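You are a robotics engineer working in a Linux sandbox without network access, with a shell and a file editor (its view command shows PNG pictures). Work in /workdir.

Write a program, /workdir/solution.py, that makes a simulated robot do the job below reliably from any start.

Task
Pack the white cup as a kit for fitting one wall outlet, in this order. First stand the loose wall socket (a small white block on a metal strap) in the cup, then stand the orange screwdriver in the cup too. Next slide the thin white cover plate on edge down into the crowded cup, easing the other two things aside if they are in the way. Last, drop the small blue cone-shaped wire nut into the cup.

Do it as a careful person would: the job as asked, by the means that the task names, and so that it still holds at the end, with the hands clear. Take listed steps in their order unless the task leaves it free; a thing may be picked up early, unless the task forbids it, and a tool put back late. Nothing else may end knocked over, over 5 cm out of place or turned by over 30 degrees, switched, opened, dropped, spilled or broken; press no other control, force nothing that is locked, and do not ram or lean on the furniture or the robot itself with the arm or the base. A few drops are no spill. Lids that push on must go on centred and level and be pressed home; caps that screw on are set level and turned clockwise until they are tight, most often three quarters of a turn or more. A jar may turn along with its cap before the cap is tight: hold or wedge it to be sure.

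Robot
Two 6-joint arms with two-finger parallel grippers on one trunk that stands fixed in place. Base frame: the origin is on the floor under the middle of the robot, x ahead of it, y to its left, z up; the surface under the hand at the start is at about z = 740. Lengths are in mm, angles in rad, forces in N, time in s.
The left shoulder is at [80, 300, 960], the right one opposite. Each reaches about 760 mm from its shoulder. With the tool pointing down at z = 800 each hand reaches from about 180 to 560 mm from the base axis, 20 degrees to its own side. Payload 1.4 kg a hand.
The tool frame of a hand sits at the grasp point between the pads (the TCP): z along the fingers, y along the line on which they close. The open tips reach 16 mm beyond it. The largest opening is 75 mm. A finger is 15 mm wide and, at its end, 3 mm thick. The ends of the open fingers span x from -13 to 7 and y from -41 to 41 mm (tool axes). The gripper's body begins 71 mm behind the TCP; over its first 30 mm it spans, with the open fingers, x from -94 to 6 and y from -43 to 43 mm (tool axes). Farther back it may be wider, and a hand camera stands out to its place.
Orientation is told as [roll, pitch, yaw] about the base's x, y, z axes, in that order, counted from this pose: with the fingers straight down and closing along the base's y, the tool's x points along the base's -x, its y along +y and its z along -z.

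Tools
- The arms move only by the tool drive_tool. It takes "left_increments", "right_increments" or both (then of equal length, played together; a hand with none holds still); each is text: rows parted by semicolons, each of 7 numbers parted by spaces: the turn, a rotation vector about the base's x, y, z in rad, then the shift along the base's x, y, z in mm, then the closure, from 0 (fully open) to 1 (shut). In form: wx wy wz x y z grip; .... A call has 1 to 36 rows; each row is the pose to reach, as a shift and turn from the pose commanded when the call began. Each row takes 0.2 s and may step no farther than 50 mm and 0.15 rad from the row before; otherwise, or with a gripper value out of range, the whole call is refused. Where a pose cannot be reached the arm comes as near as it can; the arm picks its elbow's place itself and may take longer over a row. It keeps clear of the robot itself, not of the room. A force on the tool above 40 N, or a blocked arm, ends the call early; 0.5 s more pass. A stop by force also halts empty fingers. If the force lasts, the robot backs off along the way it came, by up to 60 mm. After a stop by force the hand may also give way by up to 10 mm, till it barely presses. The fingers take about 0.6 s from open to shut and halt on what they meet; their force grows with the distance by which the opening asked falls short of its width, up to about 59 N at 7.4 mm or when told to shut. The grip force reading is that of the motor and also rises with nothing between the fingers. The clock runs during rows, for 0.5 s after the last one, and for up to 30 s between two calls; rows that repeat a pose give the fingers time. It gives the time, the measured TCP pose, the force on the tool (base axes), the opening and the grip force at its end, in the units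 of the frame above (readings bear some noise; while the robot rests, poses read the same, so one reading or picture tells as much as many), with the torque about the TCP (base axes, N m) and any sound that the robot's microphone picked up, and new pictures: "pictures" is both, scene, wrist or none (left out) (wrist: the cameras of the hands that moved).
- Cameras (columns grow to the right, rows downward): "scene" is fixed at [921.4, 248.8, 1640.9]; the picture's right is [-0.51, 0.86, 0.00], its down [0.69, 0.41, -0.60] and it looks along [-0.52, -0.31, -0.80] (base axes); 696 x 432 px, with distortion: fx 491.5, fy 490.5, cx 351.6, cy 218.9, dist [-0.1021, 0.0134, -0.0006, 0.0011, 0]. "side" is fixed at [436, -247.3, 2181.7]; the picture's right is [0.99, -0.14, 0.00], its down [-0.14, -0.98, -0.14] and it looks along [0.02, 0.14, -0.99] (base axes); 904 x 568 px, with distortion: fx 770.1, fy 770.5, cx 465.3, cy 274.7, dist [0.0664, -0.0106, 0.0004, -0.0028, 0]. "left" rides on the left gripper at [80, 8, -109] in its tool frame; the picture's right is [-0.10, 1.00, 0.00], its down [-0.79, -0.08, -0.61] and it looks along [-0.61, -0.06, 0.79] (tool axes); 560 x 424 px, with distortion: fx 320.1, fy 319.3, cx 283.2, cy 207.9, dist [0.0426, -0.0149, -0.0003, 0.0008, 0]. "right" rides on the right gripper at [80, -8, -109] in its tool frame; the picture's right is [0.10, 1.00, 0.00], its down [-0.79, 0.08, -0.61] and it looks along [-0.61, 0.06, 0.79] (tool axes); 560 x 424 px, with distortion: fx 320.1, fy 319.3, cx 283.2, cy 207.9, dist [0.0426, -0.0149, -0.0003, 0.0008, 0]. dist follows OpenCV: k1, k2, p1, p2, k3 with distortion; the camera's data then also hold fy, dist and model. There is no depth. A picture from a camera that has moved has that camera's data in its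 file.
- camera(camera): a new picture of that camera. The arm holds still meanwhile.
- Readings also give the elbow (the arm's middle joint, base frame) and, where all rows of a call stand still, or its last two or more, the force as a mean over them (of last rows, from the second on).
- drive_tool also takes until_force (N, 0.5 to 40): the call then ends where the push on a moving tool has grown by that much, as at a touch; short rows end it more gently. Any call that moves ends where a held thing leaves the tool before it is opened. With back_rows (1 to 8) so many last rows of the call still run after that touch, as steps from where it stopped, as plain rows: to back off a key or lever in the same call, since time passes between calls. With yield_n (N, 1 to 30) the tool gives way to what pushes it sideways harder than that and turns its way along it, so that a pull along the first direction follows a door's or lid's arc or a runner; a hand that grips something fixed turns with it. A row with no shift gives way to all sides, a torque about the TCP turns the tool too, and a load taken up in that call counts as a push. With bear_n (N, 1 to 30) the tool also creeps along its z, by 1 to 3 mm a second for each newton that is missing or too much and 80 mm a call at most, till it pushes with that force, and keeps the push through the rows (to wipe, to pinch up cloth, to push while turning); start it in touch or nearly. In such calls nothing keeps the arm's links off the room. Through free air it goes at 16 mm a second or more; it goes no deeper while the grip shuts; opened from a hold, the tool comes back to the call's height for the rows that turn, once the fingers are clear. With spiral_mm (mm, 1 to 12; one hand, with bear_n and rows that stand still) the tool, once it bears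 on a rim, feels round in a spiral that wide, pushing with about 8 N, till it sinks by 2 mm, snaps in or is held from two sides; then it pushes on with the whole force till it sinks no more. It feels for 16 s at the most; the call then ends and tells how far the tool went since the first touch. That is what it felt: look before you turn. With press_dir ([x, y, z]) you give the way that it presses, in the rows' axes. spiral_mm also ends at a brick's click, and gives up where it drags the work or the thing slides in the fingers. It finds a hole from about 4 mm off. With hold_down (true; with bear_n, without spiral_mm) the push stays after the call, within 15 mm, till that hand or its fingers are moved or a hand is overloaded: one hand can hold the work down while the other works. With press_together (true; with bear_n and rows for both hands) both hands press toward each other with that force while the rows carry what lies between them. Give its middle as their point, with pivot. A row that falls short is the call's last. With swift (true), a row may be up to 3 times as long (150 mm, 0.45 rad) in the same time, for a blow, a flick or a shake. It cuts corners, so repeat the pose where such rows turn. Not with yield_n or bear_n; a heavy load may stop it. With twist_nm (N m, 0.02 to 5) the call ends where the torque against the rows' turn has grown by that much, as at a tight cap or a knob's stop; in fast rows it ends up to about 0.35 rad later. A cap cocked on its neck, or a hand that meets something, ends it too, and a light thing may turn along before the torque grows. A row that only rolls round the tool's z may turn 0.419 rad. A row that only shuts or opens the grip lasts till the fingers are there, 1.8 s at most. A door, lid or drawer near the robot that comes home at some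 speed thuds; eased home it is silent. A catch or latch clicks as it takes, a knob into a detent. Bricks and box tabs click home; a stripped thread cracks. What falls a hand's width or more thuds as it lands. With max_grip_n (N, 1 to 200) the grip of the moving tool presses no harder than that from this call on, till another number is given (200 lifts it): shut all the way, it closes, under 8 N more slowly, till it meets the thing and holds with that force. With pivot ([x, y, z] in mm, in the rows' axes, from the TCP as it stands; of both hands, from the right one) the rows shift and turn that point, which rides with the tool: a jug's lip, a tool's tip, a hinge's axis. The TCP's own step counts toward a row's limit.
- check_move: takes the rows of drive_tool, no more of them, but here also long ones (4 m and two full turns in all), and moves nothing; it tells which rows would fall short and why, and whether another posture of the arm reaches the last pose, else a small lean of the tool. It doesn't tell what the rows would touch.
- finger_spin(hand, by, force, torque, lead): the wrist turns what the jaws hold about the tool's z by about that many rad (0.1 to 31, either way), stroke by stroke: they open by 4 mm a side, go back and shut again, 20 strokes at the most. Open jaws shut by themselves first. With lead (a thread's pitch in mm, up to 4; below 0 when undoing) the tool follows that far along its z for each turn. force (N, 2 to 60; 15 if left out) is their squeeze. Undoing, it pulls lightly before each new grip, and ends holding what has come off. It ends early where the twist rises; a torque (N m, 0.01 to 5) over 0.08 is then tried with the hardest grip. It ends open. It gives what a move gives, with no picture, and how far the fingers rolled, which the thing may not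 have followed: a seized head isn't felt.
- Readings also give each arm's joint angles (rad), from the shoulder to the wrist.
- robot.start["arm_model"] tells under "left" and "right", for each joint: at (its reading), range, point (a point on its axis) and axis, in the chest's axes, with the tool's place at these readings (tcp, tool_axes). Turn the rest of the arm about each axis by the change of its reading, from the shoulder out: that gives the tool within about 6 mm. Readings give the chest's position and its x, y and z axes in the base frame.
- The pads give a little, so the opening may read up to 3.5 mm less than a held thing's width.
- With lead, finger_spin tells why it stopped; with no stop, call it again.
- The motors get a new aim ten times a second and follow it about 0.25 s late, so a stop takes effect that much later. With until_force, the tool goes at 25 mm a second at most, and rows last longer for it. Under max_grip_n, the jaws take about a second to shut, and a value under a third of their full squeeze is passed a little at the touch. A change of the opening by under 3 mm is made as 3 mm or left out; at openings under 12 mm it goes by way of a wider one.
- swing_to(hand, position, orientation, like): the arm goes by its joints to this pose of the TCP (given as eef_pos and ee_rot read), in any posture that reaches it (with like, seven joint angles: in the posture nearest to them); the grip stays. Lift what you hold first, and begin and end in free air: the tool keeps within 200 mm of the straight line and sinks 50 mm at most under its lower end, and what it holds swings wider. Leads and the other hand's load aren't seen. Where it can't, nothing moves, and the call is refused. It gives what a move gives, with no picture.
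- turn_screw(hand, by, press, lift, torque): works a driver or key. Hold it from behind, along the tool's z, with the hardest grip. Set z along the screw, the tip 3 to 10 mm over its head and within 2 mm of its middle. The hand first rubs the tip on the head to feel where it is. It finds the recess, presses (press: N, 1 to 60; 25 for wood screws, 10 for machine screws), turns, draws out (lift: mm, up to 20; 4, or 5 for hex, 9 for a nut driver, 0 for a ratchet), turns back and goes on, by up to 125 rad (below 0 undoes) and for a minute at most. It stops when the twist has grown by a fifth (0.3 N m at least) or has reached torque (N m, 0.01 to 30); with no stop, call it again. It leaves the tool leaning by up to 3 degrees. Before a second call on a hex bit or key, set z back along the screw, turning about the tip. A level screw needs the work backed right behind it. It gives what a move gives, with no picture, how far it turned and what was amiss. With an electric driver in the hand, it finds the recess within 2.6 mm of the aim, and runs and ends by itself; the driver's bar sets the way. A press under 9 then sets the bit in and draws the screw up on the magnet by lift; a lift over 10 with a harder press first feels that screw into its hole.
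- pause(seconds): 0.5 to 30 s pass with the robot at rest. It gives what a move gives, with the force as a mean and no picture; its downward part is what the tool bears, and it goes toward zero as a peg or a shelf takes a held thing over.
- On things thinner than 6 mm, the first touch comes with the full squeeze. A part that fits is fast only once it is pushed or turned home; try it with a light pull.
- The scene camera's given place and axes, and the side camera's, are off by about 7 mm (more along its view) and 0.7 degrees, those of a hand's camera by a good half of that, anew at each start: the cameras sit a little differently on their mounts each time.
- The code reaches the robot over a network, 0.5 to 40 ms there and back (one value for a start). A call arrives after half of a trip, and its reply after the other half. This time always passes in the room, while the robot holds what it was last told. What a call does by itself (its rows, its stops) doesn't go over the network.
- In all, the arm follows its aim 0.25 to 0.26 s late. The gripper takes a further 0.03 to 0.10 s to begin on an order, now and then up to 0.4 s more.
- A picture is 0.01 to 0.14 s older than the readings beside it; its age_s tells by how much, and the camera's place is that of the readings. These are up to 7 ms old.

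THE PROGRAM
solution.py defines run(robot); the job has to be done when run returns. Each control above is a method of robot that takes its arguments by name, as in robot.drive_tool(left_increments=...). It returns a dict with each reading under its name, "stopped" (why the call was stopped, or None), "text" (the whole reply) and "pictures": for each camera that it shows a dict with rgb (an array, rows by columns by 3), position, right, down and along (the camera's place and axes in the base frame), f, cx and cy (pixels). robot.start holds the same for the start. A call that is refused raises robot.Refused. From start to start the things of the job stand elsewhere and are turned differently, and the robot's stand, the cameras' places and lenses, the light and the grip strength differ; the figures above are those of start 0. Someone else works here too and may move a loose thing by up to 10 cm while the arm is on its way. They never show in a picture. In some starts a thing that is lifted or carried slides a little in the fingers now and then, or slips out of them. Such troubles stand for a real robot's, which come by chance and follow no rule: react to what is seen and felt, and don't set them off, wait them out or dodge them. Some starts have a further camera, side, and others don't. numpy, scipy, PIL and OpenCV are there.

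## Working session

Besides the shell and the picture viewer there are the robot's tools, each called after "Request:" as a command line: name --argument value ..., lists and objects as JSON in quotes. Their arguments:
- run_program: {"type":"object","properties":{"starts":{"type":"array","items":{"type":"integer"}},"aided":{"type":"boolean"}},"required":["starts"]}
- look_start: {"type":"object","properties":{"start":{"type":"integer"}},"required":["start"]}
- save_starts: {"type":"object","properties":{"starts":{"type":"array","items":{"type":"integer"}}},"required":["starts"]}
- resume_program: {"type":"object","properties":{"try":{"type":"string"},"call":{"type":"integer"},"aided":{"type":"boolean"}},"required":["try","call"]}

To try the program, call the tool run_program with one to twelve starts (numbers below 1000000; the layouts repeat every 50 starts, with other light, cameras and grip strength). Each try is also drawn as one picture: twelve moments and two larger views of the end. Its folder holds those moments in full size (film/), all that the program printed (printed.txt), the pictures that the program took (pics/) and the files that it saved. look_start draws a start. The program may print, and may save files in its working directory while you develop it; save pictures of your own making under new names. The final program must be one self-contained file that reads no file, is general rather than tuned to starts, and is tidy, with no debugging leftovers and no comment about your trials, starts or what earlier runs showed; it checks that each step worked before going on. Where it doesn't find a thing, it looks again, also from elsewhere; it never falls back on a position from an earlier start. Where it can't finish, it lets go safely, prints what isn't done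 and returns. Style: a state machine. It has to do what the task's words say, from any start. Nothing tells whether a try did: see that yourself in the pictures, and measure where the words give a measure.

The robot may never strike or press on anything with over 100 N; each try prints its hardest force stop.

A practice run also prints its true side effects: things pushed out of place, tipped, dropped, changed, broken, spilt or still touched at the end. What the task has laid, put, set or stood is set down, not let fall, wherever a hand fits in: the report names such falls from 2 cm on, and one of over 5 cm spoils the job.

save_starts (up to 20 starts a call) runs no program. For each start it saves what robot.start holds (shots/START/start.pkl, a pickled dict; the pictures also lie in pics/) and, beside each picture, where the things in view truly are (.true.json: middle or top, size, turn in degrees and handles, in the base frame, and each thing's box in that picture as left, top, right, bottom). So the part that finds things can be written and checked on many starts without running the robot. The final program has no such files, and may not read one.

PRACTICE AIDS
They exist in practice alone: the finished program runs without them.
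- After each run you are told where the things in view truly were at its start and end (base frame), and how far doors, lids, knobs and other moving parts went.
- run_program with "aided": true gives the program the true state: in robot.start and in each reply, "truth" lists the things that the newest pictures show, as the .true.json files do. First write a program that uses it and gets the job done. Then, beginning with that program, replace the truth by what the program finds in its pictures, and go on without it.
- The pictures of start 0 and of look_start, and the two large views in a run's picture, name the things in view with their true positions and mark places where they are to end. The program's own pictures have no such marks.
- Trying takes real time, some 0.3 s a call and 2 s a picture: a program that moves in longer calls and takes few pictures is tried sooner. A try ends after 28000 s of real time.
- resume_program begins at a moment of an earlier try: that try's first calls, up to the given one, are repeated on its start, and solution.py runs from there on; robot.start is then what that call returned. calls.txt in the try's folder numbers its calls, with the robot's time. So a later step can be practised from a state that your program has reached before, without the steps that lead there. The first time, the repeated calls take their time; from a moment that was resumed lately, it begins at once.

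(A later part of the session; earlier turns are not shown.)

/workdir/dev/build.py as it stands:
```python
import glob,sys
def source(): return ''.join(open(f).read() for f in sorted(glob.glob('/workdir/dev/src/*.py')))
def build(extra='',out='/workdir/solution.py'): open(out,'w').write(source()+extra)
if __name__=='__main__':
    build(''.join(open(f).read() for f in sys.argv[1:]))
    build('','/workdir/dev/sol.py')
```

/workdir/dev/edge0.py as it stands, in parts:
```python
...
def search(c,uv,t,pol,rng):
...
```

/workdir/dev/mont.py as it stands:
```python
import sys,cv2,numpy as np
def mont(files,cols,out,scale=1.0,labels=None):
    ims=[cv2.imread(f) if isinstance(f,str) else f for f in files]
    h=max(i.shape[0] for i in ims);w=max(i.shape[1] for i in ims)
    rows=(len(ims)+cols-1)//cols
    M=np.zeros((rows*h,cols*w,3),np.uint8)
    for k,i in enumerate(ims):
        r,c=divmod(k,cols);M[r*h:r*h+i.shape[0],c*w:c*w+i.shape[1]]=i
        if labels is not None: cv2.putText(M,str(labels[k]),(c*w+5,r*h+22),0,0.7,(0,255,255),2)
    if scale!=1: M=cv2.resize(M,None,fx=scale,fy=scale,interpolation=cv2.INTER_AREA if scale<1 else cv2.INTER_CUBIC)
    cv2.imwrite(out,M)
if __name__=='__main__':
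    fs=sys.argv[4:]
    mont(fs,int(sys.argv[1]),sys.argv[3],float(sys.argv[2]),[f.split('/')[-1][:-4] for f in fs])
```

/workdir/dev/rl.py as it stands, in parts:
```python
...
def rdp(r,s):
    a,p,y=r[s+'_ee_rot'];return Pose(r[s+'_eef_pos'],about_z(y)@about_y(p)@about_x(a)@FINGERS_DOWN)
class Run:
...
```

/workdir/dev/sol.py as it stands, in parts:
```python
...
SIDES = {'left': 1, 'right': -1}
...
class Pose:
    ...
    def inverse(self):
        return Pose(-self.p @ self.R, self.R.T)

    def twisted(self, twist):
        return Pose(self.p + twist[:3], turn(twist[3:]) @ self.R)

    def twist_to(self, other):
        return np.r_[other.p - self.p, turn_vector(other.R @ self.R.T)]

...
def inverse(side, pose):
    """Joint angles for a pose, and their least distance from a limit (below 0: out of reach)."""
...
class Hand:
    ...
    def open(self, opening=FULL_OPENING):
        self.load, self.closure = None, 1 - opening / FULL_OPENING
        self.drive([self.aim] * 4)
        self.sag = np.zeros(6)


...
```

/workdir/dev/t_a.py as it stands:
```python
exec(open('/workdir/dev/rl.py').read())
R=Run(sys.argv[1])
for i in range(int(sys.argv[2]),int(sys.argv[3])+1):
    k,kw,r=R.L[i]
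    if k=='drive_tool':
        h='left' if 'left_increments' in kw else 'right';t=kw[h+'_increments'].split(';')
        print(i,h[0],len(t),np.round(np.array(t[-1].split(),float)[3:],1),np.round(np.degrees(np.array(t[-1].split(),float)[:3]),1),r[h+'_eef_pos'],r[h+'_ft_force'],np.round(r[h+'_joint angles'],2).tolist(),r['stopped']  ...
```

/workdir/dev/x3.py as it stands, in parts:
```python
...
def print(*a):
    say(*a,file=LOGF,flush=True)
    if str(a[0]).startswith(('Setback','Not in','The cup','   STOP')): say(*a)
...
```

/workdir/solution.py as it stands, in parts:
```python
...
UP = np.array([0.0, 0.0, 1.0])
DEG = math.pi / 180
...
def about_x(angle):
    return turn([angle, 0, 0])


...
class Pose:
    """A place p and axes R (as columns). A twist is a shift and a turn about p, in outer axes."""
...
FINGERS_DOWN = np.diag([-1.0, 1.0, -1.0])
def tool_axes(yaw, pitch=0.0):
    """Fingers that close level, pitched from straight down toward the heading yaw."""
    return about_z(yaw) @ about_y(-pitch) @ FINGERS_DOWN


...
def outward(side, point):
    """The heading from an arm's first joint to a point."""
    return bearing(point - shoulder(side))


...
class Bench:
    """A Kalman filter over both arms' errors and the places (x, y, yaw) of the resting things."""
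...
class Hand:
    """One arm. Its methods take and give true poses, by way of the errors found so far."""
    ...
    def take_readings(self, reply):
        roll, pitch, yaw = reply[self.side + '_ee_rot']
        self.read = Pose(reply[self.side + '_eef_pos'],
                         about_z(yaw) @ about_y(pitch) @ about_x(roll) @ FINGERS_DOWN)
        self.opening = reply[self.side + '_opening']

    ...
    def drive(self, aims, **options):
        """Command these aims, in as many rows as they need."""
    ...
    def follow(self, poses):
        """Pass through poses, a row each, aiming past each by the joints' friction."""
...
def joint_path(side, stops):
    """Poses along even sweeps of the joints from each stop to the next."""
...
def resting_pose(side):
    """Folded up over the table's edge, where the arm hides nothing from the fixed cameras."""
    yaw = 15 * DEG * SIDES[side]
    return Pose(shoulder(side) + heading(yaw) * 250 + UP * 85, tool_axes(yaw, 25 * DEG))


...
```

```bash
cd /workdir; python3 dev/t_a.py 023_start4 0 206 | grep "as far" | cut -c1-330; python3 dev/seq.py 023_start4 153 207 socket plate -b 2>&1| cut -c1-200 | head -60
```

```text
99 l 10 [-78.1  15.1  33.7   0. ] [ 0.3  1.  -0.1] [451.7, 121.5, 896.7] [2.5, -1.7, -1.7] [0.59, 0.22, 0.0, 2.52, -0.81, 1.93, -0.3]  ['as far as the arm can: row 2 (row 2: the arm would meet the other arm; short by 8.0 mm and 0.0 rad)']
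119 r 1 [-3.  -4.2  0.6  0. ] [-1.1  0.5 -0.1] [247.9, -12.7, 768.1] [-1.3, -4.0, 8.8] [1.13, 0.6, 0.0, 1.96, 0.46, 1.79, -0.29]  ["as far as the arm can: row 1 (row 1: the arm would meet the robot's body; short by 6.0 mm and 0.017 rad)"]
120 r 1 [-17.  -16.7 -16.    0. ] [-4.   4.1  0.3] [247.9, -12.7, 768.1] [-0.2, -3.0, 8.7] [1.13, 0.6, 0.0, 1.96, 0.46, 1.79, -0.29]  ["as far as the arm can: row 1 (row 1: the arm would meet the robot's body; short by 28.0 mm and 0.105 rad)"]
121 r 1 [-19.9 -20.9 -15.1   0. ] [-5.   4.6  0.1] [247.9, -12.7, 768.1] [-1.6, -3.0, 7.5] [1.13, 0.6, 0.0, 1.96, 0.46, 1.79, -0.29]  ["as far as the arm can: row 1 (row 1: the arm would meet the robot's body; short by 32.0 mm and 0.122 rad)"]
122 r 1 [-19.2 -17.8 -13.5   0. ] [-4.7  4.6  0. ] [247.9, -12.7, 768.1] [-0.8, -3.7, 8.4] [1.13, 0.6, 0.0, 1.96, 0.46, 1.79, -0.29]  ["as far as the arm can: row 1 (row 1: the arm would meet the robot's body; short by 29.0 mm and 0.122 rad)"]
123 r 4 [ -8.4 -19.3 -13.9   0. ] [-4.7  4.7  0. ] [247.9, -12.7, 768.1] [-1.7, -3.0, 7.8] [1.13, 0.6, 0.0, 1.96, 0.46, 1.79, -0.29]  ["as far as the arm can: row 1 (row 1: the arm would meet the robot's body; short by 19.0 mm and 0.087 rad)"]
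124 r 16 [  0.9  -2.7 -12.2   0. ] [ 0.5  9.3 -0.4] [247.9, -12.8, 768.0] [-2.1, -3.2, 7.9] [1.13, 0.6, 0.0, 1.96, 0.46, 1.79, -0.29]  ["as far as the arm can: row 1 (row 1: the arm would meet the robot's body; short by 8.0 mm and 0.035 rad)"]
125 r 2 [-2.  10.6 20.8  0. ] [  1.5 -12.    0.3] [247.9, -12.8, 768.0] [-1.4, -3.3, 7.7] [1.13, 0.6, 0.0, 1.96, 0.46, 1.79, -0.29]  ["as far as the arm can: row 1 (row 1: the arm would meet the robot's body; short by 12.0 mm and 0.105 rad)"]
168 l 24 [-177.1   65.4  129.5    0. ] [ -2.  -14.2  46.7] [585.3, 286.1, 835.6] [-0.9, 1.2, 1.0] [0.03, 1.31, 0.0, 0.28, 1.37, 1.46, -0.46]  ["as far as the arm can: row 2 (row 2: the arm can't take that pose from this posture; short by 27.0 mm and 0.017 rad)"]
171 l 36 [-0. -0.  0.  0.] [0. 0. 0.] [583.5, 286.0, 835.5] [-1.4, -0.2, 1.7] [0.03, 1.32, 0.0, 0.28, 1.38, 1.46, -0.46]  ["as far as the arm can: row 1 (row 1: the arm can't take that pose from this posture; short by 40.0 mm and 0.087 rad)"]
174 l 36 [ 0. -0.  0.  0.] [0. 0. 0.] [579.1, 286.3, 824.6] [1.3, -0.5, 0.0] [0.03, 1.31, 0.0, 0.33, 1.35, 1.46, -0.46]  ["as far as the arm can: row 1 (row 1: the arm can't take that pose from this posture; short by 40.0 mm and 0.087 rad)"]
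178 l 31 [  33.1 -223.9  -49.4    0. ] [  2.8  25.5 -42.3] [577.5, 285.9, 819.3] [-4.1, 0.4, -1.4] [0.03, 1.3, 0.0, 0.38, 1.33, 1.46, -0.46]  ["as far as the arm can: row 1 (row 1: the arm can't take that pose from this posture; short by 40.0 mm and 0.105 rad)"]
180 l 23 [ 25.8 288.7 -43.2   0. ] [-0.1 -0.3 42.9] [582.6, 286.8, 829.0] [-6.1, -0.4, 1.8] [0.03, 1.3, 0.0, 0.33, 1.35, 1.46, -0.46]  ["as far as the arm can: row 1 (row 1: the arm can't take that pose from this posture; short by 43.0 mm and 0.017 rad)"]
182 l 20 [ 118.2 -128.1  -36.9    0. ] [ -1.6 -11.  -46.4] [584.0, 286.4, 830.1] [-2.5, 0.6, 0.7] [0.03, 1.32, 0.0, 0.3, 1.36, 1.46, -0.46]  ["as far as the arm can: row 1 (row 1: the arm can't take that pose from this posture; short by 44.0 mm and 0.14 rad)"]
184 l 30 [-177.1   63.4  129.5    0. ] [ -2.  -14.2  46.4] [584.0, 286.4, 830.1] [-1.9, 0.1, 0.5] [0.03, 1.32, 0.0, 0.3, 1.36, 1.46, -0.46]  ["as far as the arm can: row 1 (row 1: the arm can't take that pose from this posture; short by 35.0 mm and 0.017 rad)"]
187 l 36 [0. 0. 0. 0.] [0. 0. 0.] [584.3, 286.0, 829.0] [-2.6, -0.5, 1.4] [0.03, 1.33, 0.0, 0.27, 1.37, 1.46, -0.46]  ["as far as the arm can: row 1 (row 1: the arm can't take that pose from this posture; short by 41.0 mm and 0.105 rad)"]
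190 l 36 [0. 0. 0. 0.] [0. 0. 0.] [584.3, 285.5, 828.8] [-1.3, -0.2, 1.2] [0.03, 1.34, 0.0, 0.27, 1.37, 1.46, -0.46]  ["as far as the arm can: row 1 (row 1: the arm can't take that pose from this posture; short by 40.0 mm and 0.105 rad)"]
194 l 31 [  33.1 -223.9  -49.4    0. ] [  2.8  25.5 -42.3] [584.5, 285.5, 827.5] [-0.8, 0.4, 0.9] [0.03, 1.34, 0.0, 0.26, 1.38, 1.46, -0.46]  ["as far as the arm can: row 1 (row 1: the arm can't take that pose from this posture; short by 41.0 mm and 0.105 rad)"]
196 l 25 [ 25.8 288.7 -43.2   0. ] [-0.1 -0.3 42.9] [584.5, 286.2, 825.7] [-1.4, 0.1, 0.9] [0.03, 1.35, 0.0, 0.25, 1.38, 1.46, -0.47]  ["as far as the arm can: row 1 (row 1: the arm can't take that pose from this posture; short by 43.0 mm and 0.017 rad)"]
198 l 22 [ 118.2 -128.1  -36.9    0. ] [ -1.6 -11.  -46.4] [584.3, 285.7, 825.0] [-0.9, 0.0, 1.2] [0.03, 1.35, 0.0, 0.26, 1.38, 1.46, -0.48]  ["as far as the arm can: row 1 (row 1: the arm can't take that pose from this posture; short by 38.0 mm and 0.105 rad)"]
200 l 31 [-177.1   63.4  129.5    0. ] [ -2.  -14.2  46.4] [584.6, 286.0, 824.8] [-1.7, -0.5, 2.6] [0.03, 1.35, 0.0, 0.26, 1.37, 1.46, -0.48]  ["as far as the arm can: row 1 (row 1: the arm can't take that pose from this posture; short by 36.0 mm and 0.017 rad)"]
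203 l 36 [-0.  0.  0.  0.] [0. 0. 0.] [585.2, 286.0, 824.5] [-0.7, -0.5, 2.0] [0.03, 1.35, 0.0, 0.26, 1.37, 1.46, -0.48]  ["as far as the arm can: row 1 (row 1: the arm can't take that pose from this posture; short by 41.0 mm and 0.105 rad)"]
206 l 36 [0. 0. 0. 0.] [0. 0. 0.] [584.9, 285.7, 820.5] [0.7, -0.2, -0.2] [0.03, 1.34, 0.0, 0.29, 1.35, 1.46, -0.48]  ["as far as the arm can: row 1 (row 1: the arm can't take that pose from this posture; short by 41.0 mm and 0.105 rad)"]
153 296.3s dri cup [303 116 779] op 75 tcp [280 -24 804] f [ 1  2 -2] | soc [356  97 759] y-114 t13 | pla [279 -30 743] y170 t0
154 301.8s dri cup [303 116 779] op 75 tcp [ 300 -363  995] f [ 1  1 -1] | soc [356  97 759] y-114 t13 | pla [279 -30 743] y170 t0
155 307.4s driL cup [242  29 779] op 75 tcp [336   2 791] f [-6  6  1] | soc [295  17 760] y-105 t13 | pla [251 -59 743] y161 t0
156 0.0s cam cup [242  29 779] | soc [295  17 760] y-105 t13 | pla [251 -59 743] y161 t0
157 311.6s driL cup [190  -2 769] op 75 tcp [261  -1 842] f [ 3 -4  0] heard: thud, thud | soc [243  14 758] y-75 t14 | pla [251 -78  23] y152 t17
158 0.0s cam cup [190  -2 769] | soc [243  14 758] y-75 t14 | pla [252 -77  14] y151 t10
159 318.6s driL cup [196  -3 779] op 75 tcp [372 349 972] f [3 1 1] | soc [247  14 759] y-77 t13 | pla [254 -74   3] y147 t0
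160 0.0s cam cup [196  -3 779] | soc [247  14 759] y-77 t13 | pla [254 -74   3] y147 t0
161 0.0s cam cup [196  -3 779] | soc [247  14 759] y-77 t13 | pla [254 -74   3] y147 t0
162 324.4s driL cup [196  -3 779] op 75 tcp [352 156 877] f [0 1 0] | soc [247  14 759] y-77 t13 | pla [254 -74   3] y147 t0
163 0.0s cam cup [196  -3 779] | soc [247  14 759] y-77 t13 | pla [254 -74   3] y147 t0
164 329.7s driL cup [196  -3 779] op 75 tcp [430 417 876] f [-3 -1  0] | soc [247  14 759] y-77 t13 | pla [254 -74   3] y147 t0
165 0.0s cam cup [196  -3 779] | soc [247  14 759] y-77 t13 | pla [254 -74   3] y147 t0
166 333.0s driL cup [196  -3 779] op 75 tcp [544 288 836] f [-1  0 -2] | soc [247  14 759] y-77 t13 | pla [254 -74   3] y147 t0
167 0.0s cam cup [196  -3 779] | soc [247  14 759] y-77 t13 | pla [254 -74   3] y147 t0
168 334.9s driL cup [196  -3 779] op 75 tcp [585 286 836] f [-1  1  1] | soc [247  14 759] y-77 t13 | pla [254 -74   3] y147 t0
169 337.9s dri cup [196  -3 779] op 75 tcp [ 350 -246  907] f [-6 -2 -1] | soc [247  14 759] y-77 t13 | pla [254 -74   3] y147 t0
170 0.0s cam cup [196  -3 779] | soc [247  14 759] y-77 t13 | pla [254 -74   3] y147 t0
171 339.6s driL cup [196  -3 779] op 75 tcp [584 286 836] f [-1  0  2] | soc [247  14 759] y-77 t13 | pla [254 -74   3] y147 t0
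172 342.0s dri cup [196  -3 779] op 75 tcp [ 364 -130  972] f [3 1 0] | soc [247  14 759] y-77 t13 | pla [254 -74   3] y147 t0
173 0.0s cam cup [196  -3 779] | soc [247  14 759] y-77 t13 | pla [254 -74   3] y147 t0
174 343.6s driL cup [196  -3 779] op 75 tcp [579 286 825] f [1 0 0] | soc [247  14 759] y-77 t13 | pla [254 -74   3] y147 t0
175 347.4s dri cup [196  -3 779] op 75 tcp [ 300 -363  996] f [2 0 1] | soc [247  14 759] y-77 t13 | pla [254 -74   3] y147 t0
176 0.0s cam cup [196  -3 779] | soc [247  14 759] y-77 t13 | pla [254 -74   3] y147 t0
177 0.0s cam cup [196  -3 779] | soc [247  14 759] y-77 t13 | pla [254 -74   3] y147 t0
178 350.1s driL cup [196  -3 779] op 75 tcp [578 286 819] f [-4  0 -1] | soc [247  14 759] y-77 t13 | pla [254 -74   3] y147 t0
179 0.0s cam cup [196  -3 779] | soc [247  14 759] y-77 t13 | pla [254 -74   3] y147 t0
180 351.8s driL cup [196  -3 779] op 75 tcp [583 287 829] f [-6  0  2] | soc [247  14 759] y-77 t13 | pla [254 -74   3] y147 t0
181 0.0s cam cup [196  -3 779] | soc [247  14 759] y-77 t13 | pla [254 -74   3] y147 t0
182 353.5s driL cup [196  -3 779] op 75 tcp [584 286 830] f [-2  1  1] | soc [247  14 759] y-77 t13 | pla [254 -74   3] y147 t0
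183 0.0s cam cup [196  -3 779] | soc [247  14 759] y-77 t13 | pla [254 -74   3] y147 t0
184 355.1s driL cup [196  -3 779] op 75 tcp [584 286 830] f [-2  0  0] | soc [247  14 759] y-77 t13 | pla [254 -74   3] y147 t0
185 358.0s dri cup [196  -3 779] op 75 tcp [ 351 -247  907] f [-4 -1 -1] | soc [247  14 759] y-77 t13 | pla [254 -74   3] y147 t0
186 0.0s cam cup [196  -3 779] | soc [247  14 759] y-77 t13 | pla [254 -74   3] y147 t0
187 359.6s driL cup [196  -3 779] op 75 tcp [584 286 829] f [-3  0  1] | soc [247  14 759] y-77 t13 | pla [254 -74   3] y147 t0
188 362.0s dri cup [196  -3 779] op 75 tcp [ 362 -129  971] f [1 0 0] | soc [247  14 759] y-77 t13 | pla [254 -74   3] y147 t0
189 0.0s cam cup [196  -3 779] | soc [247  14 759] y-77 t13 | pla [254 -74   3] y147 t0
190 363.5s driL cup [196  -3 779] op 75 tcp [584 286 829] f [-1  0  1] | soc [247  14 759] y-77 t13 | pla [254 -74   3] y147 t0
191 367.5s dri cup [196  -3 779] op 75 tcp [ 300 -364  996] f [ 0 -1  1] | soc [247  14 759] y-77 t13 | pla [254 -74   3] y147 t0
192 0.0s cam cup [196  -3 779] | soc [247  14 759] y-77 t13 | pla [254 -74   3] y147 t0
193 0.0s cam cup [196  -3 779] | soc [247  14 759] y-77 t13 | pla [254 -74   3] y147 t0
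194 370.1s driL cup [196  -3 779] op 75 tcp [584 286 828] f [-1  0  1] | soc [247  14 759] y-77 t13 | pla [254 -74   3] y147 t0
195 0.0s cam cup [196  -3 779] | soc [247  14 759] y-77 t13 | pla [254 -74   3] y147 t0
196 371.8s driL cup [196  -3 779] op 75 tcp [584 286 826] f [-1  0  1] | soc [247  14 759] y-77 t13 | pla [254 -74   3] y147 t0
197 0.0s cam cup [196  -3 779] | soc [247  14 759] y-77 t13 | pla [254 -74   3] y147 t0
198 373.3s driL cup [196  -3 779] op 75 tcp [584 286 825] f [-1  0  1] | soc [247  14 759] y-77 t13 | pla [254 -74   3] y147 t0
199 0.0s cam cup [196  -3 779] | soc [247  14 759] y-77 t13 | pla [254 -74   3] y147 t0
200 374.9s driL cup [196  -3 779] op 75 tcp [585 286 825] f [-2  0  3] | soc [247  14 759] y-77 t13 | pla [254 -74   3] y147 t0
201 377.9s dri cup [196  -3 779] op 75 tcp [ 350 -248  908] f [-6 -2 -2] | soc [247  14 759] y-77 t13 | pla [254 -74   3] y147 t0
202 0.0s cam cup [196  -3 779] | soc [247  14 759] y-77 t13 | pla [254 -74   3] y147 t0
203 379.4s driL cup [196  -3 779] op 75 tcp [585 286 824] f [-1  0  2] | soc [247  14 759] y-77 t13 | pla [254 -74   3] y147 t0
204 381.7s dri cup [196  -3 779] op 75 tcp [ 363 -130  971] f [ 0 -1 -2] | soc [247  14 759] y-77 t13 | pla [254 -74   3] y147 t0
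205 0.0s cam cup [196  -3 779] | soc [247  14 759] y-77 t13 | pla [254 -74   3] y147 t0
206 383.2s driL cup [196  -3 779] op 75 tcp [585 286 820] f [1 0 0] | soc [247  14 759] y-77 t13 | pla [254 -74   3] y147 t0
207 387.0s dri cup [196  -3 779] op 75 tcp [ 300 -364  996] f [ 2 -1  1] | soc [247  14 759] y-77 t13 | pla [254 -74   3] y147 t0
```

```bash
cd /workdir; python3 dev/t_a.py 023_start4 162 168 | cut -c1-330; python3 dev/seq.py 023_start4 96 135 socket screwdriver plate -b 2>&1| cut -c1-230 | grep -v " cam " | head -40
```

```text
162 l 16 [ -20.9 -194.4  -98.6    0. ] [  1.9  16.7 -42.7] [352.1, 156.2, 876.6] [0.4, 0.9, 0.1] [0.44, 0.3, 0.0, 1.89, 0.8, 1.54, -0.0]  []
164 l 19 [ 81.3 260.4   1.8   0. ] [ 1.1  9.3 42.8] [429.5, 417.2, 876.3] [-2.8, -0.8, -0.1] [-0.32, 0.69, 0.0, 1.31, 1.16, 1.54, -0.02]  []
166 l 9 [ 118.  -130.5  -32.3    0. ] [ -1.6 -12.1 -46.3] [543.8, 288.0, 836.5] [-1.1, -0.3, -2.1] [0.03, 0.99, 0.0, 0.92, 1.1, 1.46, -0.48]  []
168 l 24 [-177.1   65.4  129.5    0. ] [ -2.  -14.2  46.7] [585.3, 286.1, 835.6] [-0.9, 1.2, 1.0] [0.03, 1.31, 0.0, 0.28, 1.37, 1.46, -0.46]  ["as far as the arm can: row 2 (row 2: the arm can't take that pose from this posture; short by 27.0 mm and 0.017 rad)"]
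96 184.2s driL cup [448 171 744] op 31 tcp [458 121 892] f [ 0  0 -1] | soc [469 166 796] y-112 t87 | scr [453 155 835] y79 t93 h[448 130 886] | pla [289  11 743] y172 t0
97 185.1s driL cup [448 171 744] op 32 tcp [458 120 893] f [0 0 0] | soc [469 166 796] y-112 t87 | scr [454 155 836] y78 t93 h[448 130 886] | pla [289  11 743] y172 t0
98 186.6s driL cup [448 171 744] op 75 tcp [458 121 892] f [ 0  0 -3] | soc [469 166 796] y-112 t87 | scr [452 154 833] y77 t91 h[446 127 882] | pla [289  11 743] y172 t0
99 187.5s driL cup [448 171 744] op 75 tcp [452 122 897] f [ 2 -2 -2] | soc [469 166 796] y-112 t87 | scr [452 154 833] y77 t91 h[446 127 882] | pla [289  11 743] y172 t0
101 193.9s dri cup [448 171 744] op 75 tcp [ 304 -365 1008] f [2 0 1] | soc [469 166 796] y-112 t87 | scr [452 154 833] y77 t91 h[446 127 882] | pla [289  11 743] y172 t0
102 200.0s driL cup [455 151 744] op 75 tcp [474 159 892] f [-2  1  2] | soc [469 155 792] y-70 t73 | scr [471 144 833] y131 t92 h[489 123 882] | pla [289  11 743] y172 t0
104 203.9s driL cup [249  77 779] op 75 tcp [333  44 790] f [2 0 1] | soc [310  55 763] y-109 t34 | scr [394  19 748] y167 t174 h[449   6 755] | pla [257 -25 743] y174 t0
106 208.3s driL cup [248  80 779] op 75 tcp [319  21 869] f [-6  6 -1] | soc [307  56 763] y-111 t36 | scr [394  19 748] y167 t174 h[449   6 755] | pla [256 -26 743] y174 t0
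108 214.9s driL cup [248  80 779] op 75 tcp [371 350 972] f [3 0 2] | soc [307  56 763] y-111 t36 | scr [394  19 748] y167 t174 h[449   6 755] | pla [256 -26 743] y174 t0
109 220.8s dri cup [248  80 779] op 75 tcp [247 -26 816] f [-2 -3  1] | soc [307  56 763] y-111 t36 | scr [394  19 748] y167 t174 h[449   6 755] | pla [256 -26 743] y174 t0
111 223.1s dri cup [248  80 779] op 75 tcp [250 -20 786] f [-2 -2  7] | soc [309  59 763] y-109 t37 | scr [394  20 748] y166 t173 h[448   6 755] | pla [256 -26 743] y174 t0
112 223.8s dri cup [248  80 779] op 75 tcp [251 -20 785] f [-4 -5 12] | soc [309  59 763] y-109 t37 | scr [394  20 748] y166 t173 h[448   6 755] | pla [256 -26 743] y174 t0
113 224.5s dri cup [250  82 779] op 75 tcp [253 -18 784] f [-3 -4 11] | soc [310  61 763] y-109 t36 | scr [394  21 748] y165 t173 h[448   6 755] | pla [256 -26 743] y174 t0
114 225.2s dri cup [250  82 779] op 75 tcp [252 -17 784] f [-4 -6 11] | soc [310  61 763] y-109 t36 | scr [394  21 748] y165 t173 h[448   6 755] | pla [256 -26 743] y174 t0
115 226.0s dri cup [250  82 779] op 75 tcp [253 -18 784] f [-1 -2 10] | soc [310  61 763] y-109 t36 | scr [394  21 748] y165 t173 h[448   6 755] | pla [256 -26 743] y174 t0
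117 228.6s dri cup [248  83 779] op 75 tcp [246 -16 770] f [-1  0  5] | soc [310  65 763] y-110 t30 | scr [395  23 748] y163 t173 h[448   6 755] | pla [256 -26 743] y174 t0
118 229.8s dri cup [249  85 779] op 75 tcp [248 -13 768] f [-2 -4 10] | soc [311  66 762] y-110 t28 | scr [395  23 748] y162 t173 h[448   6 755] | pla [257 -26 743] y174 t0
119 230.5s dri cup [249  85 779] op 75 tcp [248 -13 768] f [-1 -4  9] | soc [311  66 762] y-110 t28 | scr [395  23 748] y162 t173 h[448   6 755] | pla [257 -26 743] y174 t0
120 231.2s dri cup [249  85 779] op 75 tcp [248 -13 768] f [ 0 -3  9] | soc [311  66 762] y-110 t28 | scr [395  23 748] y162 t173 h[448   6 755] | pla [257 -26 743] y174 t0
121 231.9s dri cup [249  85 779] op 75 tcp [248 -13 768] f [-2 -3  8] | soc [311  66 762] y-110 t28 | scr [395  23 748] y162 t173 h[448   6 755] | pla [257 -26 743] y174 t0
122 232.6s dri cup [249  85 779] op 75 tcp [248 -13 768] f [-1 -4  8] | soc [311  66 762] y-110 t28 | scr [395  23 748] y162 t173 h[448   6 755] | pla [257 -26 743] y174 t0
123 233.3s dri cup [249  85 779] op 75 tcp [248 -13 768] f [-2 -3  8] | soc [311  66 762] y-110 t28 | scr [395  23 748] y162 t173 h[448   6 755] | pla [257 -26 743] y174 t0
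124 234.1s dri cup [249  85 779] op 75 tcp [248 -13 768] f [-2 -3  8] | soc [311  67 762] y-110 t28 | scr [395  23 748] y162 t173 h[448   6 755] | pla [257 -26 743] y174 t0
125 234.8s dri cup [249  85 779] op 75 tcp [248 -13 768] f [-1 -3  8] | soc [311  67 762] y-110 t28 | scr [395  23 748] y162 t173 h[448   6 755] | pla [257 -26 743] y174 t0
126 239.3s dri cup [251  98 779] op 0 tcp [243 -12 763] f [-1 -1  7] | soc [312  80 759] y-111 t13 | scr [397  27 749] y158 t174 h[449   6 755] | pla [287 -30 743] y171 t0
127 241.0s dri cup [267  99 779] op 74 tcp [240 -15 757] f [0 0 3] | soc [324  83 759] y-109 t13 | scr [398  30 749] y155 t174 h[449   6 755] | pla [288 -30 743] y171 t0
128 242.3s dri cup [268  99 779] op 74 tcp [246 -18 800] f [-1 -1 -2] | soc [325  84 759] y-109 t13 | scr [398  30 749] y155 t174 h[449   6 755] | pla [288 -30 743] y171 t0
129 246.9s dri cup [268 100 779] op 74 tcp [243 -23 803] f [-3 -3  0] | soc [325  84 759] y-109 t13 | scr [399  32 749] y158 t157 h[451  11 755] | pla [289 -30 743] y171 t0
130 252.8s dri cup [268 100 779] op 74 tcp [ 301 -362  996] f [2 0 3] | soc [325  84 759] y-109 t13 | scr [399  32 749] y158 t157 h[451  11 755] | pla [289 -30 743] y171 t0
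131 259.1s driL cup [268 100 779] op 75 tcp [303 -19 827] f [-2  4  1] | soc [325  84 759] y-109 t13 | scr [399  32 749] y158 t157 h[451  11 755] | pla [289 -30 743] y171 t0
133 266.5s driL cup [268 100 779] op 75 tcp [371 351 972] f [4 0 1] | soc [325  84 759] y-109 t13 | scr [399  32 749] y158 t157 h[451  11 755] | pla [289 -30 743] y171 t0
134 272.1s dri cup [268 100 779] op 74 tcp [279 -21 803] f [-3 -4  1] | soc [325  84 759] y-109 t13 | scr [399  32 749] y158 t157 h[451  11 755] | pla [289 -30 743] y171 t0
```

```bash
cd /workdir; cat > dev/t_b.py <<'E'
exec(open('/workdir/dev/rl.py').read())
R=Run(sys.argv[1]);aim={s:rdp(R.L[0][2],s) for s in SIDES}
for i,(k,kw,r) in enumerate(R.L):
    if k!='drive_tool': continue
    h='left' if 'left_increments' in kw else 'right';t=[np.array(x.split(),float) for x in kw[h+'_increments'].split(';')]
    fs=re.search(r'as far as the arm can:[^(]*\b%d\b'%len(t),r['text']);a0=aim[h]
    aim[h]=rdp(r,h) if fs or r['stopped'] else aim[h].twisted(np.r_[t[-1][3:6],t[-1][:3]])
    d=rdp(r,h).twist_to(aim[h])
    if int(sys.argv[2])<=i<=int(sys.argv[3]): print(i,h[0],len(t),'aim-read',d[:3],np.degrees(d[3:]),'FS' if fs else '',re.findall('as far as[^\n]*',r['text']))
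    if len(sys.argv)>4 and i==int(sys.argv[4]):
        for x in t[:6]: p=a0.twisted(np.r_[x[3:6],x[:3]]);print('   ',p.p,inverse(h,p)[0].round(2).tolist())
E
python3 dev/t_b.py 023_start4 95 172 168 | grep -v " r " | cut -c1-220; python3 - <<'E'
import pickle
L=pickle.load(open('/workdir/runs/023_start4/log.pkl','rb'))
print(L[168][2]['text'][:900])
print(L[99][2]['text'][:500])
E
```

```text
95 l 7 aim-read [-2.  -0.2 -6. ] [0.4 0.4 0.1]  []
96 l 1 aim-read [ 2.3 -1.7  5.7] [-0.4 -1.1  0. ]  []
97 l 2 aim-read [ 2.  -1.4  5.1] [-0.3 -1.   0.1]  []
98 l 4 aim-read [ 2.1 -1.9  5.4] [-0.4 -1.1  0.1]  []
99 l 10 aim-read [-69.8  12.7  34.7] [0.2 0.1 0.2]  ['as far as the arm can: row 2 (row 2: the arm would meet the other arm; short by 8.0 mm and 0.0 rad)']
102 l 27 aim-read [-71.8  16.4  21.5] [1.5 1.9 0.4]  []
104 l 12 aim-read [-72.2  13.2  30. ] [0.9 1.  0.2]  []
106 l 13 aim-read [-66.6  10.2  39.6] [-0.5 -0.6 -0.5]  []
108 l 24 aim-read [-67.1  13.7  34.7] [ 0.1 -0.4  0.5]  []
131 l 28 aim-read [-67.3  12.7  31.3] [ 0.8 -0.1 -0.7]  []
133 l 28 aim-read [-67.4  12.2  34.7] [ 0.2 -0.7  0.3]  []
155 l 24 aim-read [-69.1   9.1  29.6] [0.2 0.6 0.1]  []
157 l 12 aim-read [-66.3  10.5  37.1] [-0.2 -0.6 -0.2]  []
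159 l 27 aim-read [-70.8  13.5  34. ] [0.2 0.2 0.1]  []
162 l 16 aim-read [-71.4  12.3  30.5] [ 0.3  1.  -0.5]  []
164 l 19 aim-read [-67.5  11.7  32.6] [-0.1  0.2  0.3]  []
166 l 9 aim-read [-63.8  10.3  40.1] [-0.4 -1.1 -0.3]  []
168 l 24 aim-read [-282.4   77.7  170.4] [ -2.6 -13.   45.2]  ["as far as the arm can: row 2 (row 2: the arm can't take that pose from this posture; short by 27.0 mm and 0.017 rad)"]
    [509.1 297.2 866. ] [0.01, 0.76, 1.21, 1.02, 1.69, -0.48]
    [538.2 296.1 855.5] [0.01, 0.91, 0.98, 1.09, 1.68, -0.45]
    [531.6 302.4 869.9] [-0.0, 0.86, 1.03, 1.09, 1.67, -0.43]
    [524.1 308.4 883.8] [-0.02, 0.8, 1.08, 1.09, 1.67, -0.41]
    [516.  314.3 897.1] [-0.03, 0.74, 1.12, 1.08, 1.67, -0.38]
    [507.1 319.8 909.8] [-0.04, 0.68, 1.17, 1.08, 1.66, -0.36]
171 l 36 aim-read [-280.6   77.8  170.5] [ -2.4 -13.3  45.2]  ["as far as the arm can: row 1 (row 1: the arm can't take that pose from this posture; short by 40.0 mm and 0.087 rad)"]
clock: 334.9
left_eef_pos: [585.3, 286.1, 835.6]
left_ee_rot: [-0.021, -0.206, -0.492]
left_ft_force: [-0.9, 1.2, 1.0]
left_moment: [0.01, -0.07, -0.03]
left_opening: 74.9
left_finger_force: 0.1
left_joint angles: [0.028, 1.314, 0.0, 0.283, 1.367, 1.461, -0.456]
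left_elbow: [335.1, 291.9, 1027.1]
left hand out of reach, approached as far as the arm can: row 2 (row 2: the arm can't take that pose from this posture; short by 27.0 mm and 0.017 rad)
right_eef_pos: [298.2, -362.3, 994.6]
right_ee_rot: [0.032, -0.477, -0.319]
right_ft_force: [1.5, -0.5, 0.3]
right_moment: [0.02, -0.02, 0.03]
right_opening: 74.9
right_finger_force: 0.1
right_joint angles: [-0.269, -0.375, 0.0, 2.096, 0.941, 1.562, 0.044]
right_elbow: [-14.1, -280.0, 1205.9]
left joints allow a turn about the tool's z of: [0.0, 0.0]
chest position: [-0.1, -0.1, 959.9]
chest axes: [[1.0, 0.0, 0.0], [0.0, 1.0, 0.0], [0.0, 0.0, 1.0
clock: 187.5
left_eef_pos: [451.7, 121.5, 896.7]
left_ee_rot: [0.876, -1.027, -1.159]
left_ft_force: [2.5, -1.7, -1.7]
left_moment: [-0.05, -0.05, -0.05]
left_opening: 74.9
left_finger_force: 0.0
left_joint angles: [0.593, 0.222, 0.0, 2.519, -0.806, 1.934, -0.302]
left_elbow: [124.9, 256.0, 1217.9]
left hand out of reach, approached as far as the arm can: row 2 (row 2: the arm would meet the other arm; short by 8.0 mm and 0.0 rad)
right_eef_pos: [284.5, 56.6, 974.7]
right_ee_rot: [0.047, -0.716,
```

```bash
cd /workdir; python3 - <<'E'
exec(open('/workdir/dev/rl.py').read())
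import glob
seen=0
for f in sorted(glob.glob('/workdir/runs/0*/log.pkl')):
    try: L=pickle.load(open(f,'rb'))
    except Exception as e: continue
    last={s:rdp(L[0][2],s) for s in SIDES};n=0
    for i,(k,kw,r) in enumerate(L):
        if k!='drive_tool': continue
        h='left' if 'left_increments' in kw else 'right';t=[np.array(x.split(),float) for x in kw[h+'_increments'].split(';')]
        m=re.findall(r'[^\n]*as far as[^\n]*',r['text'])
        if m and len(t)>3 and n<4:
            n+=1;print(f.split('/')[-2],i,len(t),'asked',t[-1][3:6],'went',rdp(r,h).p-last[h].p,m[0][-190:])
        last[h]=rdp(r,h)
E
```

```text
Traceback (most recent call last):
  File "<stdin>", line 7, in <module>
IndexError: tuple index out of range
```

```bash
cd /workdir; python3 - <<'E'
exec(open('/workdir/dev/rl.py').read())
import glob
seen=0
for f in sorted(glob.glob('/workdir/runs/0[12]*/log.pkl')):
    try: L=pickle.load(open(f,'rb'))
    except Exception as e: continue
    last={s:rdp(L[0][2],s) for s in SIDES};n=0
    for i,(k,kw,r) in enumerate(L):
        if k!='drive_tool': continue
        h='left' if 'left_increments' in kw else 'right';t=[np.array(x.split(),float) for x in kw[h+'_increments'].split(';')]
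        m=re.findall(r'[^\n]*as far as[^\n]*',r['text'])
        if m and len(t)>3 and n<5:
            n+=1;print(f.split('/')[-2],i,len(t),'asked',t[-1][3:6],'went',rdp(r,h).p-last[h].p,m[0][-150:])
        last[h]=rdp(r,h)
E
```

```text
013_start22 130 16 asked [  8.4 -55.3  -1.3] went [  6.8 -50.   -6.7] left hand out of reach, approached as far as the arm can: row 15 (row 15: joint 4 at its end (1 is at the shoulder); short by 7.0 mm and 0.105 rad)
016_start22 82 9 asked [  2.8 -45.3 -46.9] went [  3.  -33.  -36.5] left hand out of reach, approached as far as the arm can: row 8 (row 8: the arm would meet the other arm; short by 7.0 mm and 0.052 rad)
016_start22 87 13 asked [ -5.2 -11.5 -41.7] went [0.  0.  0.1] left hand out of reach, approached as far as the arm can: row 1 (row 1: the arm would meet the other arm; short by 15.0 mm and 0.07 rad)
016_start22 91 24 asked [-104.9   12.9 -129.4] went [-90.4  11.7  -0.6] left hand out of reach, approached as far as the arm can: row 14 (row 14: joint 4 at its end (1 is at the shoulder); short by 13.0 mm and 0.07 rad)
016_start22 93 20 asked [-22.4 133.3  25.8] went [ 0.4 -0.4  3.7] left hand out of reach, approached as far as the arm can: row 1 (row 1: joint 4 at its end (1 is at the shoulder); short by 36.0 mm and 0.052 rad)
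016_start22 95 23 asked [-119.1  148.8   78.7] went [-0.1 -0.5  1.2] left hand out of reach, approached as far as the arm can: row 1 (row 1: joint 4 at its end (1 is at the shoulder); short by 27.0 mm and 0.122 rad)
016_start4 113 13 asked [ 15.4  -8.6 152.6] went [-7.1  4.   1.1] left hand out of reach, approached as far as the arm can: row 4 (row 4: the arm would meet the other arm; short by 10.0 mm and 0.0 rad)
023_start22 84 11 asked [ -4.1 -43.3 -10.2] went [ -5.2 -37.1  -9.8] left hand out of reach, approached as far as the arm can: row 11 (row 11: the arm would meet the other arm; short by 7.0 mm and 0.052 rad)
023_start22 89 11 asked [ -6.5  -7.6 -38.3] went [ 0.  -0.1  0. ] left hand out of reach, approached as far as the arm can: row 1 (row 1: the arm would meet the other arm; short by 15.0 mm and 0.07 rad)
023_start22 92 26 asked [ -91.4  -26.6 -130.4] went [-78.4 -29.1   4.2] left hand out of reach, approached as far as the arm can: row 16 (row 16: joint 4 at its end (1 is at the shoulder); short by 7.0 mm and 0.052 rad)
023_start22 94 21 asked [-13.8 132.6  46.4] went [-0.3  0.4 -0.1] left hand out of reach, approached as far as the arm can: row 1 (row 1: joint 4 at its end (1 is at the shoulder); short by 37.0 mm and 0.052 rad)
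023_start22 96 23 asked [-127.8  147.1   59.3] went [-0.9 -0.5 -1.9] left hand out of reach, approached as far as the arm can: row 1 (row 1: joint 4 at its end (1 is at the shoulder); short by 27.0 mm and 0.122 rad)
023_start4 99 10 asked [-78.1  15.1  33.7] went [-6.2  0.5  4.3] left hand out of reach, approached as far as the arm can: row 2 (row 2: the arm would meet the other arm; short by 8.0 mm and 0.0 rad)
023_start4 123 4 asked [ -8.4 -19.3 -13.9] went [0. 0. 0.] right hand out of reach, approached as far as the arm can: row 1 (row 1: the arm would meet the robot's body; short by 19.0 mm and 0.087 rad)
023_start4 124 16 asked [  0.9  -2.7 -12.2] went [ 0.  -0.1 -0.1] right hand out of reach, approached as far as the arm can: row 1 (row 1: the arm would meet the robot's body; short by 8.0 mm and 0.035 rad)
023_start4 168 24 asked [-177.1   65.4  129.5] went [41.5 -1.9 -0.9] eft hand out of reach, approached as far as the arm can: row 2 (row 2: the arm can't take that pose from this posture; short by 27.0 mm and 0.017 rad)
023_start4 171 36 asked [-0. -0.  0.] went [-1.8 -0.1 -0.1] eft hand out of reach, approached as far as the arm can: row 1 (row 1: the arm can't take that pose from this posture; short by 40.0 mm and 0.087 rad)
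```

```bash
cd /workdir; cat > dev/x7.py <<'E'
def run(robot):
    import pickle
    b=Bench();H={s:Hand(robot,s,b) for s in SIDES};out=[]
    rng=np.random.default_rng(0)
    def rows(h,poses): return '; '.join(' '.join('%.4f'%v for v in (*t[3:],*t[:3],0)) for t in [h.aim.twist_to(p) for p in poses])
    # fold the right arm away for the left's tests and the other way round
    for side in SIDES:
        h=H[side];o=H['right' if side=='left' else 'left']
        o.follow(joint_path(o.side,[o.pose,resting_pose(o.side)]))
        n=0
        while n<110:
            y=rng.uniform(-110,330)*SIDES[side];z=rng.choice([752,752,812,900]);pitch=rng.uniform(-25,45)*DEG
            yaw=outward(side,np.array([280,y,0]))+rng.uniform(-110,110)*DEG;roll=rng.uniform(-10,10)*DEG
            R=tool_axes(yaw,pitch)@about_x(roll)
            P=[Pose([x,y,z],R) for x in range(380,150,-10)]
            if min(inverse(side,p)[1] for p in P[:14])<0.03: continue
            n+=1
            r=robot.check_move(**{side+'_increments':rows(h,P)})
            out.append((side,[(p.p,p.R) for p in P],r['text']))
        if side=='left': o.follow(joint_path(o.side,[o.pose,Pose([395,-300,885],FINGERS_DOWN)]))
    pickle.dump(out,open('probe.pkl','wb'))
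    print(out[0][2]);print(out[1][2])
    h=H['right']
    goal=resting_pose('right')
    def rpy(R):
        M=R@FINGERS_DOWN.T
        return [math.atan2(M[2,1],M[2,2]),-math.asin(M[2,0]),math.atan2(M[1,0],M[0,0])]
    for g in (goal,goal+UP*10,Pose([420,-100,900],tool_axes(0.5,0.5))):
        j=inverse('right',g)[0]
        r=robot.swing_to(hand='right',position=g.p.tolist(),orientation=rpy(g.R),like=[*j[:2],0,*j[2:]])
        h.take_readings(r);print(r['clock'],g.twist_to(h.read)[:3],np.degrees(g.twist_to(h.read)[3:]))
        h.aim=g;h.drive([g+[0.001,0,0]]);print('  zero',g.twist_to(h.read)[:3])
        h.drive([g+UP*30,g]);print('  from above',g.twist_to(h.read)[:3])
        h.drive([g-UP*30,g]);print('  from below',g.twist_to(h.read)[:3])
    print(r['text'])
E
python3 - <<'E'
import sys;sys.path.insert(0,'/workdir/dev')
import build
build.build('\nnp.set_printoptions(precision=1, suppress=True)\n'+open('/workdir/dev/x7.py').read())
E
tail -3 solution.py
```

```text
        h.drive([g+UP*30,g]);print('  from above',g.twist_to(h.read)[:3])
        h.drive([g-UP*30,g]);print('  from below',g.twist_to(h.read)[:3])
    print(r['text'])
```

Request:
run_program --starts '[22]' --aided true

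```text
start 22: the program ran to its end; ended at 23 s after 235 calls; force stops 0; side effects: none; picture: runs/024_start22/film.png
truly, at the start (base frame, mm): unfitted wall receptacle middle [363.0, 234.0, 752.0], turned -97.0 degrees; wash cup top [530.0, 104.0, 744.0], turned -5.0 degrees; cross screwdriver middle [399.0, -299.0, 755.0], turned 137.0 degrees; outlet cover plate middle [420.0, 133.0, 743.0], turned -2.0 degrees; wire nut middle [545.0, 185.0, 752.0], turned -107.0 degrees; laser level switch middle [574.0, -389.0, 841.0], turned to -0.0 degrees (shut 0.0, open 44.0); laser level middle [580.0, -400.0, 787.0], turned -75.0 degrees; flagging tape middle [460.0, -94.0, 755.0], turned -90.0 degrees; brush cup middle [530.0, 104.0, 795.0], turned -5.0 degrees; wire nut middle [654.0, 374.0, 755.0], turned -97.0 degrees; stud finder middle [420.0, -580.0, 756.0], turned 70.0 degrees; wire nut middle [682.0, 342.0, 755.0], turned -87.0 degrees; stud finder switch middle [405.0, -620.0, 778.0], turned to -0.0 degrees (shut 0.0, open 44.0); wire nut middle [654.0, 469.0, 755.0], turned -180.0 degrees; wire nut middle [710.0, 311.0, 755.0], turned -171.0 degrees; wire nut middle [682.0, 438.0, 755.0], turned -175.0 degrees
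truly, at the end (base frame, mm): unfitted wall receptacle middle [363.0, 234.0, 752.0], turned -97.0 degrees; wash cup top [530.0, 104.0, 744.0], turned -5.0 degrees; cross screwdriver middle [399.0, -299.0, 755.0], turned 137.0 degrees; outlet cover plate middle [420.0, 133.0, 743.0], turned -2.0 degrees; wire nut middle [545.0, 185.0, 752.0], turned -107.0 degrees; flagging tape middle [460.0, -94.0, 755.0], turned -90.0 degrees; brush cup middle [530.0, 104.0, 795.0], turned -5.0 degrees; laser level switch middle [574.0, -389.0, 841.0], turned to -0.0 degrees (shut 0.0, open 44.0); laser level middle [580.0, -400.0, 787.0], turned -75.0 degrees; voltage pen switch middle [759.0, -27.0, 767.0], turned to -0.0 degrees (shut 0.0, open 44.0); voltage pen middle [813.0, -18.0, 751.0], turned 10.0 degrees; wire nut middle [654.0, 374.0, 755.0], turned -97.0 degrees; wire nut middle [654.0, 469.0, 755.0], turned -180.0 degrees; water jug middle [855.0, -209.0, 869.0], turned -60.0 degrees
truly, parts that move: laser level switch turns from 0 (shut) to 44 (open) degrees: -0 at the start, -0 to -0 on the way, -0 at the end; stud finder switch turns from 0 (shut) to 44 (open) degrees: -0 at the start, -0 to -0 on the way, -0 at the end; voltage pen switch turns from 0 (shut) to 44 (open) degrees: -0 at the start, -0 to -0 on the way, -0 at the end
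left hand would fall short: row 11, 12, 13, 14, 15, 16, 17, 18, 19, 20, 21, 22, 23 (row 11: the arm would meet the robot's body; short by 5.0 mm and 0.0 rad; no clear posture reaches the last pose from here)
left hand would fall short: row 13, 14, 15, 16, 17, 18, 19, 20, 21, 22, 23 (row 13: the arm would meet the robot's body; short by 9.0 mm and 0.0 rad; no clear posture reaches the last pose from here)
13.3 [-0.1 -0.5  0. ] [-0.1  0.7  0.2]
  zero [-0.1 -0.7  0.1]
  from above [-0.1 -1.1  1.1]
  from below [-2.  -0.6 -3.5]
16.6 [-0.5 -0.6 -1.8] [-0.1  0.1  0. ]
  zero [-0.4 -0.6 -1.8]
  from above [ 0.4 -0.9 -0.5]
  from below [-1.1  0.1 -3.1]
20.4 [-1.5  0.1  1.6] [ 0.4  0.1 -0.3]
  zero [-1.8  0.6  1.6]
  from above [0.8 0.8 6.1]
  from below [-3.4 -2.5 -8.1]
clock: 20.4
left_eef_pos: [300.6, 365.8, 1003.1]
left_ee_rot: [0.004, -0.452, 0.266]
left_ft_force: [1.9, 0.6, 1.5]
left_moment: [0.02, 0.03, 0.04]
left_opening: 75.0
left_finger_force: 0.1
left_joint angles: [-0.264, -0.335, 0.0, 2.03, 0.993, 1.574, 0.0]
left_elbow: [-3.9, 283.0, 1209.0]
right_eef_pos: [418.5, -99.9, 901.6]
right_ee_rot: [0.007, -0.502, 0.492]
right_ft_force: [-1.7, 0.0, 0.1]
right_moment: [0.01, 0.05, -0.01]
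right_opening: 75.0
right_finger_force: 0.1
right_joint angles: [0.508, 0.283, 0.0, 1.85, 0.504, 1.573, 0.014]
right_elbow: [141.9, -254.1, 1213.1]
chest position: [0.1, 0.2, 959.9]
chest axes: [[1.0, 0.0001, 0.0], [-0.0001, 1.0, 0.0], [0.0, 0.0, 1.0]]
```

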